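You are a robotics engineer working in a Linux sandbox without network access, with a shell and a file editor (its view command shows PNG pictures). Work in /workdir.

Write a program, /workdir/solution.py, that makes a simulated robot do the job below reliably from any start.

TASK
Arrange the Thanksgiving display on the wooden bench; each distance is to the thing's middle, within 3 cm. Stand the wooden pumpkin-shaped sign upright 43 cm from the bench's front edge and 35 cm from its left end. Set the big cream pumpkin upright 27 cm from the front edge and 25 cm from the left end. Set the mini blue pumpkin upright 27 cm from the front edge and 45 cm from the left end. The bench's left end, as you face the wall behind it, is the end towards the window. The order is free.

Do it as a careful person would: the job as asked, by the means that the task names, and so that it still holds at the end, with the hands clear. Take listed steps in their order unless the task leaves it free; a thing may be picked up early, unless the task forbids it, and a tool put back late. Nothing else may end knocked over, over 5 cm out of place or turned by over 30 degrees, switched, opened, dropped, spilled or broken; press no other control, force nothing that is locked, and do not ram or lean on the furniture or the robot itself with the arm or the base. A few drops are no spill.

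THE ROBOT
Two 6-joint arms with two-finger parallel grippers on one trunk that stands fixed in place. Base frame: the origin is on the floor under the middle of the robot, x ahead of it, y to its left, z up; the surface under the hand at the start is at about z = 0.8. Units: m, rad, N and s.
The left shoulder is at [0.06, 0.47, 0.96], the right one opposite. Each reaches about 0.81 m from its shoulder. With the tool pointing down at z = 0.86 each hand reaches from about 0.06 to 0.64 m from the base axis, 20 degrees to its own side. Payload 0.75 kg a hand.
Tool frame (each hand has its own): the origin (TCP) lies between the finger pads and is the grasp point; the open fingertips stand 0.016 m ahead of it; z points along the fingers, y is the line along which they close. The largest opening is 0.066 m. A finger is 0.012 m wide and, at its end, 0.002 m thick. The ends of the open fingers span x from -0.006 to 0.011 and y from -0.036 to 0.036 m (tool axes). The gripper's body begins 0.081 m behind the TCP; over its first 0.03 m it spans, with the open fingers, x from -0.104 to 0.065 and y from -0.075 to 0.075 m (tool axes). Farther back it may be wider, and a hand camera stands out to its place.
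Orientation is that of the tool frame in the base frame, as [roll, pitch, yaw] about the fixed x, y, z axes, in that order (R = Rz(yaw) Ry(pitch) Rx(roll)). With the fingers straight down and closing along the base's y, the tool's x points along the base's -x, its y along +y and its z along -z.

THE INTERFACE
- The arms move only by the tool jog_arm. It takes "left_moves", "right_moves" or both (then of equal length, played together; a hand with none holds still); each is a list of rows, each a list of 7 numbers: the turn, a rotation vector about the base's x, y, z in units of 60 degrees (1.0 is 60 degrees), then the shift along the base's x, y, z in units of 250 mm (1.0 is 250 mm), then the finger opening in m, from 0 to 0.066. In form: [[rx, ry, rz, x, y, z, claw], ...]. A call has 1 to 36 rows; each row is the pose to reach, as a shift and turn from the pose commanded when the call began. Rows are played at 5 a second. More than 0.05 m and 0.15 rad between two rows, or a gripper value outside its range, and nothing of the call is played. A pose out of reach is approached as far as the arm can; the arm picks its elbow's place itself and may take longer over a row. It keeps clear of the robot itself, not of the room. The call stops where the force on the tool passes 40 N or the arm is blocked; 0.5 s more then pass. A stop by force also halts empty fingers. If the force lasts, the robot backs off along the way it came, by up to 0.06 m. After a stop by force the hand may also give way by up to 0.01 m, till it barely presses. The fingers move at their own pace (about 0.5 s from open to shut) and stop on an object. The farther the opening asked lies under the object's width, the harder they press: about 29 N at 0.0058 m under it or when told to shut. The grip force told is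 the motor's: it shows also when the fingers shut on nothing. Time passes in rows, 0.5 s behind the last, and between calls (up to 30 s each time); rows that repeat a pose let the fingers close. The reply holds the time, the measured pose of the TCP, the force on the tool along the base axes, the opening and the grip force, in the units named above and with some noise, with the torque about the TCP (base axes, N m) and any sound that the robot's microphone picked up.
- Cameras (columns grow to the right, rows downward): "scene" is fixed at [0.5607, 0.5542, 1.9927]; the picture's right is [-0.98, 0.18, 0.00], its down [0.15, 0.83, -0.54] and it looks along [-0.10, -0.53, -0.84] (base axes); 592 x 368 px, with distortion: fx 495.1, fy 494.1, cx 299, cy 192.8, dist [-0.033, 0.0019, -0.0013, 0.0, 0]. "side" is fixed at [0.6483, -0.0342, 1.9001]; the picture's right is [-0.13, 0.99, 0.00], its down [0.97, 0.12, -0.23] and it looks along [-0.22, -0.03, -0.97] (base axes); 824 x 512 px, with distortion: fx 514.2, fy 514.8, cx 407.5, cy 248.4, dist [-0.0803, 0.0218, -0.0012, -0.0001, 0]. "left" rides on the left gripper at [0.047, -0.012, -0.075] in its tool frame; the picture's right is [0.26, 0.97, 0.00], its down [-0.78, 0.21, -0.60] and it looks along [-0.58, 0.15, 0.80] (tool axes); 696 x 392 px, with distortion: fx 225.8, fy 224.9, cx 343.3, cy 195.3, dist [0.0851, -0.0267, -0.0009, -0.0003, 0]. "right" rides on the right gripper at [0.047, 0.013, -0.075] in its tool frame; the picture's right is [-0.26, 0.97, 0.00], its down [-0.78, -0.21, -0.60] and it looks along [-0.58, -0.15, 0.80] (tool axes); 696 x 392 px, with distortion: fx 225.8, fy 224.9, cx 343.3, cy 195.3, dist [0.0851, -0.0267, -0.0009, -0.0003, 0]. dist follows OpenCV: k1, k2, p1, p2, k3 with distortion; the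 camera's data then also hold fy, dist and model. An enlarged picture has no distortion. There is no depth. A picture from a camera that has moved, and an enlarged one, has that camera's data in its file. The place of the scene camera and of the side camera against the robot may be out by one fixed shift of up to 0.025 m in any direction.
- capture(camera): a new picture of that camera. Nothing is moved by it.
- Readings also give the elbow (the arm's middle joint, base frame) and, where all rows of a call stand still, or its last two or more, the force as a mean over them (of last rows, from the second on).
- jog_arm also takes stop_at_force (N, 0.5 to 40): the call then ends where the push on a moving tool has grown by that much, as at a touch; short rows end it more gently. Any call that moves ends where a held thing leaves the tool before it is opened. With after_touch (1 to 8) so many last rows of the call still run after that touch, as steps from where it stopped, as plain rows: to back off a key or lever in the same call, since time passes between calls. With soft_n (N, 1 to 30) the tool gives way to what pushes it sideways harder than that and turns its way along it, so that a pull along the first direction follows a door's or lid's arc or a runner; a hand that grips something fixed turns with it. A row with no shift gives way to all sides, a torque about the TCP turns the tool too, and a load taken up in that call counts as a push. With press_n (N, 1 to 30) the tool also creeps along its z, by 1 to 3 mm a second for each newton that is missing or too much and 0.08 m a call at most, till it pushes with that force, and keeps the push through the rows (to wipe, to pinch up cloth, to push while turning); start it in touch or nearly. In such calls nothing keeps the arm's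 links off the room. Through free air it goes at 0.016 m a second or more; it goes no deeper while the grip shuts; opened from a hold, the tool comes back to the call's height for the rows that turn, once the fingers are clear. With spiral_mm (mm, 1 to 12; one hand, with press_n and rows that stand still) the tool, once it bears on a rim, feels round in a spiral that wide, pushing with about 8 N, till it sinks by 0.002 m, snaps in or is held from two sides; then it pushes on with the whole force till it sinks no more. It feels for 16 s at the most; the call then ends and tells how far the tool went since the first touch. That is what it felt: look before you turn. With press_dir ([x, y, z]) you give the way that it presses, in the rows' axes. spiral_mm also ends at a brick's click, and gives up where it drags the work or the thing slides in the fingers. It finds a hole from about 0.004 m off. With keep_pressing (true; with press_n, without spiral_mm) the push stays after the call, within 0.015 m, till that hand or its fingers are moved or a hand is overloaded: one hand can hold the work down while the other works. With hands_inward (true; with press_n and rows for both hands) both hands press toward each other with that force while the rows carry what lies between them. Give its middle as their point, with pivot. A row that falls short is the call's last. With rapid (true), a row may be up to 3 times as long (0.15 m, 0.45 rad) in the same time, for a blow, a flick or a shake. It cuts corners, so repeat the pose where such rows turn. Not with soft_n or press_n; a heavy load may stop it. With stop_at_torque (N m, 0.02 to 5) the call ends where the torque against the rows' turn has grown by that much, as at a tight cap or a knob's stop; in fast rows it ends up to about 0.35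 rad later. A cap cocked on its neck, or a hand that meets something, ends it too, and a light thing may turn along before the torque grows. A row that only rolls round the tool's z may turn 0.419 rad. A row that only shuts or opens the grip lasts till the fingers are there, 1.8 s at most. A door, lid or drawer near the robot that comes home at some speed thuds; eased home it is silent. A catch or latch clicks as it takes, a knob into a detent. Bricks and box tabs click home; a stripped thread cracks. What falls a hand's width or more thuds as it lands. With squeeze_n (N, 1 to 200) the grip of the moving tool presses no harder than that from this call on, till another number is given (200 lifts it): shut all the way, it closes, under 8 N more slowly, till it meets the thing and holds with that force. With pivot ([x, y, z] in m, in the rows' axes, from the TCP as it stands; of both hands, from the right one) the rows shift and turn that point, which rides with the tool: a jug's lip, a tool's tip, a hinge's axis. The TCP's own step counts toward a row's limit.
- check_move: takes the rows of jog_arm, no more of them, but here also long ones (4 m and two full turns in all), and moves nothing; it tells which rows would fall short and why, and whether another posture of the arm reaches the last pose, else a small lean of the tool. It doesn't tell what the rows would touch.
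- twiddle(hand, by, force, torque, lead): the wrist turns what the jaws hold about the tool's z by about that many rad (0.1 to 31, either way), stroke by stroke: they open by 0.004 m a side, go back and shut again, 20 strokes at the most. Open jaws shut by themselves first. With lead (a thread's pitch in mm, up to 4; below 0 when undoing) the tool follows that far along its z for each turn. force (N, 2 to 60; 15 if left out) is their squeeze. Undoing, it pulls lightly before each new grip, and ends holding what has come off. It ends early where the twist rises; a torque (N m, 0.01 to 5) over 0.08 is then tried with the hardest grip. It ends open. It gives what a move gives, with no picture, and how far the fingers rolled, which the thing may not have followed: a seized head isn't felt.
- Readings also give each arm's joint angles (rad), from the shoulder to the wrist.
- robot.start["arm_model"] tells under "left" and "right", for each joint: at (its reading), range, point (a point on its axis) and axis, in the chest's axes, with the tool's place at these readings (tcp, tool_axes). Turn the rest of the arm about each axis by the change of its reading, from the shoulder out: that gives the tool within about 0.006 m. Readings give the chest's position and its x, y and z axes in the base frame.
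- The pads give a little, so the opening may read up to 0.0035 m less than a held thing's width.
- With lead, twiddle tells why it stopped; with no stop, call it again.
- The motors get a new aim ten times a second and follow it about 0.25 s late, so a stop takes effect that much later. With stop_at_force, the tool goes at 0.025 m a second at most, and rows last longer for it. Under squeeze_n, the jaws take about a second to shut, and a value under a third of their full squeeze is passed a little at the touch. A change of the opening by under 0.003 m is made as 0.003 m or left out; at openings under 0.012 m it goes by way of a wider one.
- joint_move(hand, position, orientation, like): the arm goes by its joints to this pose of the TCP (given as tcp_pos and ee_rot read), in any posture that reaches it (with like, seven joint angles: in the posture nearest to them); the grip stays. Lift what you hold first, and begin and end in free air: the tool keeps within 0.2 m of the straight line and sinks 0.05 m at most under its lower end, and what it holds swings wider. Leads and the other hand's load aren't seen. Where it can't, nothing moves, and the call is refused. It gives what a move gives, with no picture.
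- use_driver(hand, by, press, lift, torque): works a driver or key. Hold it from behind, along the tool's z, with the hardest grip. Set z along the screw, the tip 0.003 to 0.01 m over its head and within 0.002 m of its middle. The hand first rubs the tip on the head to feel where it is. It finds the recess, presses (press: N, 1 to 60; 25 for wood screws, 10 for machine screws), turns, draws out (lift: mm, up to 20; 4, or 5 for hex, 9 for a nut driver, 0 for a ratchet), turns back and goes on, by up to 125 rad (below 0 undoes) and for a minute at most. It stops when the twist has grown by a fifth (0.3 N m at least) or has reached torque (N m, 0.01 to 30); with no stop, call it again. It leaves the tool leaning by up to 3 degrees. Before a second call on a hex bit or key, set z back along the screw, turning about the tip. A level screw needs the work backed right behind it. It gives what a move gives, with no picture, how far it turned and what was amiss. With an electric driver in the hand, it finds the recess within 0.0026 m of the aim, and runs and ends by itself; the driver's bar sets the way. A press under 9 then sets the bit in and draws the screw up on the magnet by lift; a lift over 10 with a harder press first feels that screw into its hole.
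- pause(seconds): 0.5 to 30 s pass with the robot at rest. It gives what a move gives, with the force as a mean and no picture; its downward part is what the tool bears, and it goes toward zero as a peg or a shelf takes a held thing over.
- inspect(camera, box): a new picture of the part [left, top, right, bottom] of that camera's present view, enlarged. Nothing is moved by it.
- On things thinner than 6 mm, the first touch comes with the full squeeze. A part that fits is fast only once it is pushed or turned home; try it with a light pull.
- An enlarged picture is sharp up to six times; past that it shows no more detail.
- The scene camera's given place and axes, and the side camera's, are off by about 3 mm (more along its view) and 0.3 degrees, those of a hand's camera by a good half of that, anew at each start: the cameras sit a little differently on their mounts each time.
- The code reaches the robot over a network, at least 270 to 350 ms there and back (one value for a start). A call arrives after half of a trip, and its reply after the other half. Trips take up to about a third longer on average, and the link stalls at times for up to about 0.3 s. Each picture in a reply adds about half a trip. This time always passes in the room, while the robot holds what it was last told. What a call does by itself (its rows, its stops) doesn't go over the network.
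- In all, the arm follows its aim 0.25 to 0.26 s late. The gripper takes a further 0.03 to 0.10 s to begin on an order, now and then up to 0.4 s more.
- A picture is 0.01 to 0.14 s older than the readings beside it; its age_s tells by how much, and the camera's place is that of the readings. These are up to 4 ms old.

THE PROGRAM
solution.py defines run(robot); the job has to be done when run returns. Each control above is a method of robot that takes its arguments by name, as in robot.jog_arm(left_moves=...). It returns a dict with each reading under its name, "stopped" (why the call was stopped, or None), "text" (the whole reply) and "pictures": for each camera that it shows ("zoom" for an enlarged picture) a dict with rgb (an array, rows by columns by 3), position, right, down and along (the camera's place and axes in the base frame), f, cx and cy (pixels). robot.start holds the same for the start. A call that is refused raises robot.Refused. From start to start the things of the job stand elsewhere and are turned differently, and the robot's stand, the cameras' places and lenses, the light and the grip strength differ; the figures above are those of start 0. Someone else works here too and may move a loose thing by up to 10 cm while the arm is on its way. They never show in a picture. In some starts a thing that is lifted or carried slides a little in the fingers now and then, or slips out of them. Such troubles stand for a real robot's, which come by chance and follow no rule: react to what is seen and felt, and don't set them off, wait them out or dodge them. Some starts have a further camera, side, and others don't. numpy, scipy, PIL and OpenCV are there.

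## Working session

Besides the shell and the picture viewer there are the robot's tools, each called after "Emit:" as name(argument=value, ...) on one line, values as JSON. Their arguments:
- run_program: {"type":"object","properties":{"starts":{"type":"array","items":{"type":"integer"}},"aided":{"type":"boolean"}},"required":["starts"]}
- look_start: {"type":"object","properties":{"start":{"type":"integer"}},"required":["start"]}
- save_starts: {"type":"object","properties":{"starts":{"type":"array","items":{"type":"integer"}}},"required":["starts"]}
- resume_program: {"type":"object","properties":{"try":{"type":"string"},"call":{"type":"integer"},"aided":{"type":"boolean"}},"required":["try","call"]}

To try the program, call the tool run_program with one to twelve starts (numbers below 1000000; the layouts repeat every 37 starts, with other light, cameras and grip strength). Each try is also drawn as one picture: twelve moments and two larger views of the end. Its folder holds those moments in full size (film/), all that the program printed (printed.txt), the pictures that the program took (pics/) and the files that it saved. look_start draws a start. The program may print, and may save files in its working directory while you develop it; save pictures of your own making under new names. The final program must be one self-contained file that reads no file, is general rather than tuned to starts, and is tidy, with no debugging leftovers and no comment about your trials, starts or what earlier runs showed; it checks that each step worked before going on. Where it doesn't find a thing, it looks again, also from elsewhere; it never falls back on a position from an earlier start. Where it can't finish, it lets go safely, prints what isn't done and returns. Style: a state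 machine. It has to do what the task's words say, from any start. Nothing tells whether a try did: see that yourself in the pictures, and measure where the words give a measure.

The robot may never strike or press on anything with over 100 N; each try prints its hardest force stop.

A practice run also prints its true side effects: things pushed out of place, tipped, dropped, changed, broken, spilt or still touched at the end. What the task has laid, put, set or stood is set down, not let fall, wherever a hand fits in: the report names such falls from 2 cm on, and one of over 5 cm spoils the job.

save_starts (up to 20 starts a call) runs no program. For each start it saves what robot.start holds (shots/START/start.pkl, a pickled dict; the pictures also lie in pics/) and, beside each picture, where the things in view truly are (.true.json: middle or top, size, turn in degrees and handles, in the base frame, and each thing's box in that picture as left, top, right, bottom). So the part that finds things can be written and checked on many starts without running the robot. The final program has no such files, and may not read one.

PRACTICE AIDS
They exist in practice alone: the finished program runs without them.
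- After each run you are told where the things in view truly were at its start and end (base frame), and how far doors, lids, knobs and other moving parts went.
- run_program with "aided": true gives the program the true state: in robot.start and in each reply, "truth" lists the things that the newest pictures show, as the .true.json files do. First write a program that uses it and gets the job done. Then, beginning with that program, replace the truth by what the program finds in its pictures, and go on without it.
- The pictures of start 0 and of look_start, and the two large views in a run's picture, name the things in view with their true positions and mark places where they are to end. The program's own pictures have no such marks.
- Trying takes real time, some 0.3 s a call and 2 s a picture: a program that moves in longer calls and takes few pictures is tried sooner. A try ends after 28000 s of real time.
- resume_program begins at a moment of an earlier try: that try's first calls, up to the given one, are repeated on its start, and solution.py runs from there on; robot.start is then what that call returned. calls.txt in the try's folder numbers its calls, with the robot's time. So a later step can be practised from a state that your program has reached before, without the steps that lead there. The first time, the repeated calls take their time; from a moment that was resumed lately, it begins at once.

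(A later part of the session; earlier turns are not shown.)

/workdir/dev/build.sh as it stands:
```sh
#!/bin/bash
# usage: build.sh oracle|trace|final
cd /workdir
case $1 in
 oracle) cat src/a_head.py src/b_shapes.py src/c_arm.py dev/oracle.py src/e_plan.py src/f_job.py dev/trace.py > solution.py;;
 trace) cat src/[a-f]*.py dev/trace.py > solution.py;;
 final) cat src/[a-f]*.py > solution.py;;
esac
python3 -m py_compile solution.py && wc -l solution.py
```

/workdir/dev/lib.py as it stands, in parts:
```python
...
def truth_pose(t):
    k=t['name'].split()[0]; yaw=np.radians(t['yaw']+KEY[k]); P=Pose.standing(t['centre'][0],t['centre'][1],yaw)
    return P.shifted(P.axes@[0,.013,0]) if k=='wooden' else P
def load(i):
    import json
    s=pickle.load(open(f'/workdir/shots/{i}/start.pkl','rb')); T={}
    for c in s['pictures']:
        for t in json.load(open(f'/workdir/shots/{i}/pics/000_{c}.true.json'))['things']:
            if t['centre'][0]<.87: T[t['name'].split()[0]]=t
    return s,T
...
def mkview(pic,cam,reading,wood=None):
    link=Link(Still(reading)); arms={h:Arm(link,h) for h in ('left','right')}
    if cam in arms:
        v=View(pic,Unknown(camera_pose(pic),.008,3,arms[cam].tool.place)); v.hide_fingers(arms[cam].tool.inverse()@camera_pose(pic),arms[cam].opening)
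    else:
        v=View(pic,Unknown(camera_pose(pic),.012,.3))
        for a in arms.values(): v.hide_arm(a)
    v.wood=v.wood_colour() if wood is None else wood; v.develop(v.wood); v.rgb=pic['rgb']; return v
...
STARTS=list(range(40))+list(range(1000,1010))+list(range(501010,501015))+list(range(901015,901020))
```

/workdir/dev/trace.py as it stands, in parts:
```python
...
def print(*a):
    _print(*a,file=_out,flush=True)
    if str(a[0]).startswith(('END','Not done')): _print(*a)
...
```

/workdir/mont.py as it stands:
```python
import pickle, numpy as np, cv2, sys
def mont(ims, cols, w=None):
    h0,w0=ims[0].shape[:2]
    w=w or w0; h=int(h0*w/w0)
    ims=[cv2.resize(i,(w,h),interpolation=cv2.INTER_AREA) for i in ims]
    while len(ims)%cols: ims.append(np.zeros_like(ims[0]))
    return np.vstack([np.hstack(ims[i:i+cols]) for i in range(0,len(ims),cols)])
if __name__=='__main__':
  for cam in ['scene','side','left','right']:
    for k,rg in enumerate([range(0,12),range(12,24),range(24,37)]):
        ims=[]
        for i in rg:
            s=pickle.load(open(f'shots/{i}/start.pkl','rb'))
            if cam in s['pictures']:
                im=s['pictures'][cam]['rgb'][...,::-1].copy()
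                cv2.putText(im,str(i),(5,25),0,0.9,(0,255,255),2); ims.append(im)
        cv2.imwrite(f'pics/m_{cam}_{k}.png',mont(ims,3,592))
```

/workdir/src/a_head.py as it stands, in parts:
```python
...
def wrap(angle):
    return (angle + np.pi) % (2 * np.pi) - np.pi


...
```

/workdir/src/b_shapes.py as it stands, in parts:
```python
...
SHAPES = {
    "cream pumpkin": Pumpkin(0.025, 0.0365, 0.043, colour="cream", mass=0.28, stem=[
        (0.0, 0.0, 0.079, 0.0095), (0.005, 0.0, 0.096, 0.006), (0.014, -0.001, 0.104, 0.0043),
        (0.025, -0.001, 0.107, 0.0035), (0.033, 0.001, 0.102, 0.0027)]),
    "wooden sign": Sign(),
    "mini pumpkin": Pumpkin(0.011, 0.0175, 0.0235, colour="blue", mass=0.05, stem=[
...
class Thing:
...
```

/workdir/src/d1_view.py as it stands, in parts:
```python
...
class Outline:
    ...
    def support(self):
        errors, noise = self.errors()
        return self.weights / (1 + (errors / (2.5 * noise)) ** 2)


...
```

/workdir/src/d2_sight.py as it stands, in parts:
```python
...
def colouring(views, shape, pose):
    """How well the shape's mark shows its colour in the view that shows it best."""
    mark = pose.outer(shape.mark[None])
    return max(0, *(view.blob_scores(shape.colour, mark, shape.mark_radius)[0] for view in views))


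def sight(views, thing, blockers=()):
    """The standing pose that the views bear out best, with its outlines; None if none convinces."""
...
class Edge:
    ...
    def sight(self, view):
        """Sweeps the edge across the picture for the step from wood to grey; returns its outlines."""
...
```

```bash
cd /workdir/dev; cat score.py | head -40; cat > a9.py <<'EOF'
from lib import *
part=int(sys.argv[1])
if len(sys.argv)>2:
    for f in ('b_shapes','d1_view','d2_sight'): exec(open(f'/workdir/keep/src_v3/{f}.py').read())
E=[]
for i in STARTS[part::2]:
    s,T=load(i)
    if 'wooden' not in T: continue
    views=[mkview(s['pictures'][c],c,s) for c in ('scene','side') if c in s['pictures']]; o=''
    for vs in ([views[0]],views[1:]):
        if not vs: continue
        th=Thing('wooden sign',SHAPES['wooden sign']); ol=sight(vs,th); tp=truth_pose(T['wooden'])
        if not ol: o+=' none'; E.append((len(o)>6,0,0)); continue
        P=ol[0].body.pose; d=np.linalg.norm(P.place-tp.place)*1e3; y=np.degrees(wrap(2*(P.yaw-tp.yaw))/2)
        o+=f' {support(ol):.2f} c{colouring(vs,th.shape,P):.2f} d{d:.0f} y{y:.0f} |'; E.append((vs[0] is not views[0],support(ol),colouring(vs,th.shape,P)))
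        if d>45 or abs(y)>8: o+='!!'
    if '!!' in o or 'none' in o: print(i,o)
E=np.array(E)
for k in (0,1): print(k,np.percentile(E[E[:,0]==k,1],[0,10,50])*100,np.percentile(E[E[:,0]==k,2],[0,10,50])*100)
EOF
ulimit -v 2500000; export OPENBLAS_NUM_THREADS=1 OMP_NUM_THREADS=1
for o in "" old; do echo == $o; timeout 250 python3 a9.py 0 $o > /tmp/a.txt & timeout 250 python3 a9.py 1 $o > /tmp/b.txt; wait; cat /tmp/a.txt /tmp/b.txt; done
```

```text
import numpy as np
# start, bench middle y, sign, cream, mini (true end places as reported)
R=[(4000,-.69,(.639,-.031),(.471,.071),(.47,-.129)),(4003,-.69,(.636,-.034),(.468,.071),(.47,-.131)),
(4006,-.64,(.627,.02),(.468,.121),(.471,-.081)),(4009,-.64,(.63,.015),(.468,.125),(.47,-.079)),
(4012,-.64,(.632,.015),(.471,.121),(.474,-.08)),(4015,-.69,(.628,-.032),(.468,.078),(.468,-.128)),
(4018,-.64,(.624,.02),(.469,.12),(.47,-.08)),(4021,-.69,(.633,-.032),(.469,.07),(.471,-.133)),
(4024,-.54,(.629,.114),(.473,.222),(.47,.022)),(4027,-.64,(.63,.011),(.471,.121),(.467,-.078)),
(4030,-.59,(.632,.064),(.467,.171),(.47,-.025)),(4033,-.64,(.634,.015),(.469,.12),(.469,-.075))]
for n,b,*p in R:
    L=b+1.01; d=np.array([(x-.2,L-y) for x,y in p])*100
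    print(n,np.round(d,1).tolist(),'miss mm',np.round(10*np.linalg.norm(d-[(43,35),(27,25),(27,45)],axis=1)))
==
8  0.54 c0.65 d13 y1 | none
16  0.61 c0.71 d18 y-0 | none
1002  0.60 c0.68 d17 y0 | none
0 [50.8 53.6 58.8] [59.5 63.8 69.7]
1 [ 0.  30.5 42.9] [ 0.  59.2 82. ]
19  0.47 c0.70 d15 y-0 | 0.30 c0.85 d6 y20 |!!
1007  none 0.46 c0.77 d14 y0 |
0 [ 0.  51.7 58.3] [ 0.  62.1 67.8]
1 [30.5 34.5 50.6] [71.4 76.4 83.3]
== old
8  0.55 c0.61 d12 y0 | none
16  0.62 c0.70 d18 y-0 | none
1002  0.60 c0.68 d17 y0 | none
0 [53.6 54.8 60.6] [60.9 63.5 68.3]
1 [ 0.  27.9 41.3] [ 0.  61.2 81.8]
1007  none 0.53 c0.71 d39 y0 |
0 [ 0.  54.  59.5] [ 0.  64.7 67.5]
1 [32.4 36.6 50.3] [68.7 76.9 82.7]
```

```bash
cd /workdir; ls -d runs/04*; d=$(ls -d runs/*start8012 | head -1); cat $d/printed.txt; ls $d/pics | tail -20; cat dev/un.py; sed -i 's/^LIMIT=4/LIMIT=0/' dev/trace.py; dev/build.sh trace
```

```text
runs/040_start6002
runs/040_start6005
runs/040_start6008
runs/040_start6011
runs/040_start6014
runs/040_start6017
runs/040_start6020
runs/040_start6023
runs/040_start6026
runs/040_start6029
runs/040_start6032
runs/040_start6035
runs/041_start6029
runs/042_start7032
runs/042_start7048
runs/042_start7060
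runs/042_start7065
runs/042_start7085
runs/042_start7102
runs/042_start7122
runs/042_start7139
runs/042_start7159
runs/042_start7176
runs/042_start7213
runs/042_start7250
runs/043_start6000
runs/043_start6008
runs/043_start6022
runs/043_start6023
runs/043_start6026
runs/043_start6030
runs/043_start7048
runs/043_start7060
runs/043_start7102
runs/044_start8000
runs/044_start8003
runs/044_start8006
runs/044_start8009
runs/044_start8012
runs/044_start8015
runs/044_start8018
runs/044_start8021
runs/044_start8024
runs/044_start8027
runs/044_start8030
runs/044_start8033
runs/045_start8012
runs/045_start8027
runs/046_start8027
runs/047_start8027
runs/048_start8027
Not done: the wooden sign was not found standing upright.
987_scene.json
987_scene.png
988_side.json
988_side.png
990_left.json
990_left.png
991_scene.json
991_scene.png
992_side.json
992_side.png
994_left.json
994_left.png
995_scene.json
995_scene.png
996_side.json
996_side.png
998_left.json
998_left.png
999_scene.json
999_scene.png
"""Offline access to an untraced run: readings are rebuilt from the hand cameras' poses."""
from lib import *
import seq as SEQ, json
from PIL import Image
def picture(f):
    d=json.load(open(f)); d['rgb']=np.array(Image.open(f[:-4]+'png').convert('RGB')); return d
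class Un:
    def __init__(s,run,traced):
        s.calls,s.pic,s.seq=SEQ.load(run); start,_=pickle.load(open(f'/workdir/runs/{traced}/jogs.pkl','rb'))
        s.reading=dict(start); s.reading['pictures']={c:picture(f'/workdir/runs/{run}/pics/000_{c}.json') for c in('scene','side','left','right')}
        s.arms=[Arm(s,h) for h in('left','right')]; s.mount={a.side:a.tool.inverse()@camera_pose(s.reading['pictures'][a.side]) for a in s.arms}
        s.n=0; s.things=[Thing(n,SHAPES[n]) for n in PLACES]; s.eyes=Eyes(s,s.arms,s.things)
        s.put('right',s.arms[1].rest); views=[s.eyes.hand_view(s.arms[0]) for _ in range(5)]; s.put('left',s.arms[0].rest); s.eyes.survey(views); s.eyes.look()
    def put(s,h,tool):
        s.reading[h+'_tcp_pos']=tool.place; s.reading[h+'_ee_rot']=Rotation.from_matrix(tool.axes).as_euler('xyz')
    def at(s,n,opening=None):
        """next picture is that of call n"""
        s.n=n-1; h={'L':'left','R':'right'}.get(s.seq[n-1])
        if h:
            s.put(h,camera_pose(picture(s.pic[n]))@s.mount[h].inverse())
            if opening: s.reading[h+'_grip_width']=opening
    def picture(s,cam):
        s.n=s.seq.index({'left':'L','right':'R','scene':'s','side':'d'}[cam],s.n)+1; p=picture(s.pic[s.n])
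        if cam in s.mount: s.put(cam,camera_pose(p)@s.mount[cam].inverse())
        return p
    def enlargement(s,cam,box):
        s.n=s.seq.index('z',s.n)+1; return picture(s.pic[s.n])
def overlay(view,pic,shape,pose,text='',reach=.003):
    im=np.ascontiguousarray(cv2.resize(pic['rgb'],None,fx=2,fy=2))
    for pts,out,ch in shape.contours(view,pose,reach):
        for p in view.project(pose.outer(pts)): cv2.circle(im,tuple(int(2*v+.5) for v in p),2,(0,255,0) if 'twine' in ch else (255,0,255),-1)
    return im
def deg(x): return np.round(np.degrees(x),1)
def err(g): return f"E {np.round(g.shift*1e3).astype(int)} {deg(Rotation.from_matrix(g.tool.axes@g.arm.tool.axes.T).as_rotvec())}"
1630 solution.py
```

Emit:
run_program(starts=[8012,8027,3128,3120,35,18,19,6029], aided=true)

```text
start 8012: the program ran to its end; ended at 461 s after 308 calls; force stops 0; side effects: none; picture: runs/049_start8012/film.png
truly, at the start (base frame, m): wooden pumpkin sign middle [0.576, -0.188, 0.922], turned 0.0 degrees; decorating bench middle [0.666, -0.64, 0.4], turned 0.0 degrees; cream pumpkin middle [0.298, -0.004, 0.856], turned 93.0 degrees; mini pumpkin middle [0.293, -0.19, 0.83], turned 65.0 degrees; tall foam gourd middle [0.35, -1.0, 0.869], turned 0.0 degrees; left bench drawer middle [0.407, -0.027, 0.669], slid to 0.0 (shut 0.0, open 0.36); tall foam gourd middle [0.35, -1.151, 0.869], turned 0.0 degrees
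truly, at the end (base frame, m): wooden pumpkin sign middle [0.616, 0.016, 0.922], turned 10.0 degrees; decorating bench middle [0.666, -0.64, 0.4], turned 0.0 degrees; cream pumpkin middle [0.467, 0.121, 0.856], turned 79.0 degrees; mini pumpkin middle [0.469, -0.082, 0.83], turned 70.0 degrees
truly, parts that move: left bench drawer slides from 0 (shut) to 360 (open) mm: 0 at the start, 0 to 0 on the way, 0 at the end
END cream [-3  1] t0 wooden [-14  -4] t1 mini [-1 -2] t0 tries [1, 2, 1]

start 8027: the program ran to its end; ended at 647 s after 431 calls; force stops 14, the hardest at 40 N; side effects: none; picture: runs/049_start8027/film.png
truly, at the start (base frame, m): wooden pumpkin sign middle [0.66, -0.085, 0.922], turned 0.0 degrees; decorating bench middle [0.666, -0.64, 0.4], turned 0.0 degrees; cream pumpkin middle [0.346, 0.117, 0.856], turned -68.0 degrees; mini pumpkin middle [0.367, -0.076, 0.83], turned -23.0 degrees; left bench drawer middle [0.407, -0.027, 0.669], slid to 0.0 (shut 0.0, open 0.36)
truly, at the end (base frame, m): wooden pumpkin sign middle [0.636, 0.025, 0.922], turned 14.0 degrees; decorating bench middle [0.666, -0.64, 0.4], turned 0.0 degrees; cream pumpkin middle [0.469, 0.125, 0.856], turned -4.0 degrees; mini pumpkin middle [0.466, -0.078, 0.83], turned -38.0 degrees
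truly, parts that move: left bench drawer slides from 0 (shut) to 360 (open) mm: 0 at the start, 0 to 0 on the way, 0 at the end
END cream [-1  5] t0 wooden [6 5] t1 mini [-4  2] t0 tries [4, 2, 1]

start 3128: the program ran to its end; ended at 440 s after 295 calls; force stops 0; side effects: none; picture: runs/049_start3128/film.png
truly, at the start (base frame, m): wooden pumpkin sign middle [0.576, -0.188, 0.922], turned 0.0 degrees; decorating bench middle [0.666, -0.64, 0.4], turned 0.0 degrees; cream pumpkin middle [0.298, -0.004, 0.856], turned 93.0 degrees; mini pumpkin middle [0.293, -0.19, 0.83], turned 65.0 degrees; tall foam gourd middle [0.35, -1.0, 0.869], turned 0.0 degrees; left bench drawer middle [0.407, -0.027, 0.669], slid to 0.0 (shut 0.0, open 0.36); tall foam gourd middle [0.35, -1.151, 0.869], turned 0.0 degrees; fabric maple leaf middle [0.515, -1.063, 0.8], its own corners [[0.556, -1.049, 0.8], [0.478, -1.039, 0.8], [0.469, -1.083, 0.8], [0.554, -1.094, 0.8]], 100% lying open
truly, at the end (base frame, m): wooden pumpkin sign middle [0.625, 0.018, 0.922], turned 12.0 degrees; decorating bench middle [0.666, -0.64, 0.4], turned 0.0 degrees; cream pumpkin middle [0.463, 0.123, 0.856], turned 75.0 degrees; mini pumpkin middle [0.468, -0.08, 0.83], turned 76.0 degrees
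truly, parts that move: left bench drawer slides from 0 (shut) to 360 (open) mm: 0 at the start, 0 to 0 on the way, 0 at the end
END cream [-7  3] t0 wooden [-5 -2] t1 mini [-2  0] t0 tries [1, 2, 1]

start 3120: the program ran to its end; ended at 501 s after 312 calls; force stops 0; side effects: none; picture: runs/049_start3120/film.png
truly, at the start (base frame, m): wooden pumpkin sign middle [0.644, -0.207, 0.922], turned 0.0 degrees; decorating bench middle [0.666, -0.64, 0.4], turned 0.0 degrees; cream pumpkin middle [0.309, -0.005, 0.856], turned -51.0 degrees; mini pumpkin middle [0.315, -0.17, 0.83], turned -82.0 degrees; tall foam gourd middle [0.35, -1.0, 0.869], turned 0.0 degrees; tall foam gourd middle [0.35, -1.151, 0.869], turned 0.0 degrees; fabric maple leaf middle [0.515, -1.063, 0.8], its own corners [[0.556, -1.049, 0.8], [0.478, -1.039, 0.8], [0.469, -1.083, 0.8], [0.554, -1.094, 0.8]], 100% lying open
truly, at the end (base frame, m): wooden pumpkin sign middle [0.622, 0.022, 0.922], turned 12.0 degrees; decorating bench middle [0.666, -0.64, 0.4], turned 0.0 degrees; cream pumpkin middle [0.464, 0.125, 0.856], turned -3.0 degrees; mini pumpkin middle [0.47, -0.081, 0.83], turned -81.0 degrees
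truly, parts that move: lantern door turns from 0 (shut) to 120 (open) degrees: 0 at the start, 0 to 0 on the way, 0 at the end
END cream [-6  5] t0 wooden [-8  2] t1 mini [ 0 -1] t0 tries [2, 2, 1]

start 35: the program ran to its end; ended at 479 s after 303 calls; force stops 0; side effects: none; picture: runs/049_start35/film.png
truly, at the start (base frame, m): wooden pumpkin sign middle [0.66, -0.085, 0.922], turned 0.0 degrees; decorating bench middle [0.666, -0.64, 0.4], turned 0.0 degrees; cream pumpkin middle [0.346, 0.117, 0.856], turned -68.0 degrees; mini pumpkin middle [0.367, -0.076, 0.83], turned -23.0 degrees
truly, at the end (base frame, m): wooden pumpkin sign middle [0.628, 0.019, 0.922], turned 20.0 degrees; decorating bench middle [0.666, -0.64, 0.4], turned 0.0 degrees; cream pumpkin middle [0.469, 0.124, 0.856], turned -85.0 degrees; mini pumpkin middle [0.468, -0.081, 0.83], turned -12.0 degrees
END cream [-1  4] t0 wooden [-2 -1] t1 mini [-2 -1] t0 tries [1, 3, 1]

start 18: the program ran to its end; ended at 535 s after 326 calls; force stops 0; side effects: none; picture: runs/049_start18/film.png
truly, at the start (base frame, m): wooden pumpkin sign middle [0.66, -0.115, 0.922], turned 0.0 degrees; decorating bench middle [0.666, -0.64, 0.4], turned 0.0 degrees; cream pumpkin middle [0.357, 0.094, 0.856], turned -162.0 degrees; mini pumpkin middle [0.351, -0.12, 0.83], turned 82.0 degrees
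truly, at the end (base frame, m): wooden pumpkin sign middle [0.629, 0.021, 0.922], turned 27.0 degrees; decorating bench middle [0.666, -0.64, 0.4], turned 0.0 degrees; cream pumpkin middle [0.465, 0.121, 0.856], turned -156.0 degrees; mini pumpkin middle [0.467, -0.079, 0.83], turned 97.0 degrees
END cream [-5  1] t0 wooden [-1  1] t1 mini [-3  1] t0 tries [1, 3, 1]

start 19: the program ran to its end; ended at 371 s after 204 calls; force stops 0; side effects: none; picture: runs/049_start19/film.png
truly, at the start (base frame, m): wooden pumpkin sign middle [0.602, -0.142, 0.922], turned 0.0 degrees; decorating bench middle [0.666, -0.69, 0.4], turned 0.0 degrees; cream pumpkin middle [0.352, 0.053, 0.856], turned -89.0 degrees; mini pumpkin middle [0.362, -0.097, 0.83], turned 36.0 degrees; left bench drawer middle [0.407, -0.077, 0.669], slid to 0.0 (shut 0.0, open 0.36)
truly, at the end (base frame, m): wooden pumpkin sign middle [0.626, -0.035, 0.922], turned 20.0 degrees; decorating bench middle [0.666, -0.69, 0.4], turned 0.0 degrees; cream pumpkin middle [0.463, 0.074, 0.856], turned -109.0 degrees; mini pumpkin middle [0.464, -0.131, 0.83], turned 36.0 degrees
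truly, parts that move: left bench drawer slides from 0 (shut) to 360 (open) mm: 0 at the start, 0 to 0 on the way, 0 at the end
END cream [-7  4] t0 wooden [-4 -5] t1 mini [-6 -1] t0 tries [2, 1, 1]

start 6029: the program ran to its end; ended at 496 s after 333 calls; force stops 7, the hardest at 40 N; side effects: none; picture: runs/049_start6029/film.png
truly, at the start (base frame, m): wooden pumpkin sign middle [0.66, -0.085, 0.922], turned 0.0 degrees; decorating bench middle [0.666, -0.64, 0.4], turned 0.0 degrees; cream pumpkin middle [0.346, 0.117, 0.856], turned -68.0 degrees; mini pumpkin middle [0.367, -0.076, 0.83], turned -23.0 degrees
truly, at the end (base frame, m): wooden pumpkin sign middle [0.636, 0.015, 0.922], turned 15.0 degrees; decorating bench middle [0.666, -0.64, 0.4], turned 0.0 degrees; cream pumpkin middle [0.466, 0.12, 0.856], turned -19.0 degrees; mini pumpkin middle [0.468, -0.086, 0.83], turned -38.0 degrees
END cream [-4  0] t0 wooden [ 6 -5] t1 mini [-2 -6] t0 tries [1, 2, 1]
```

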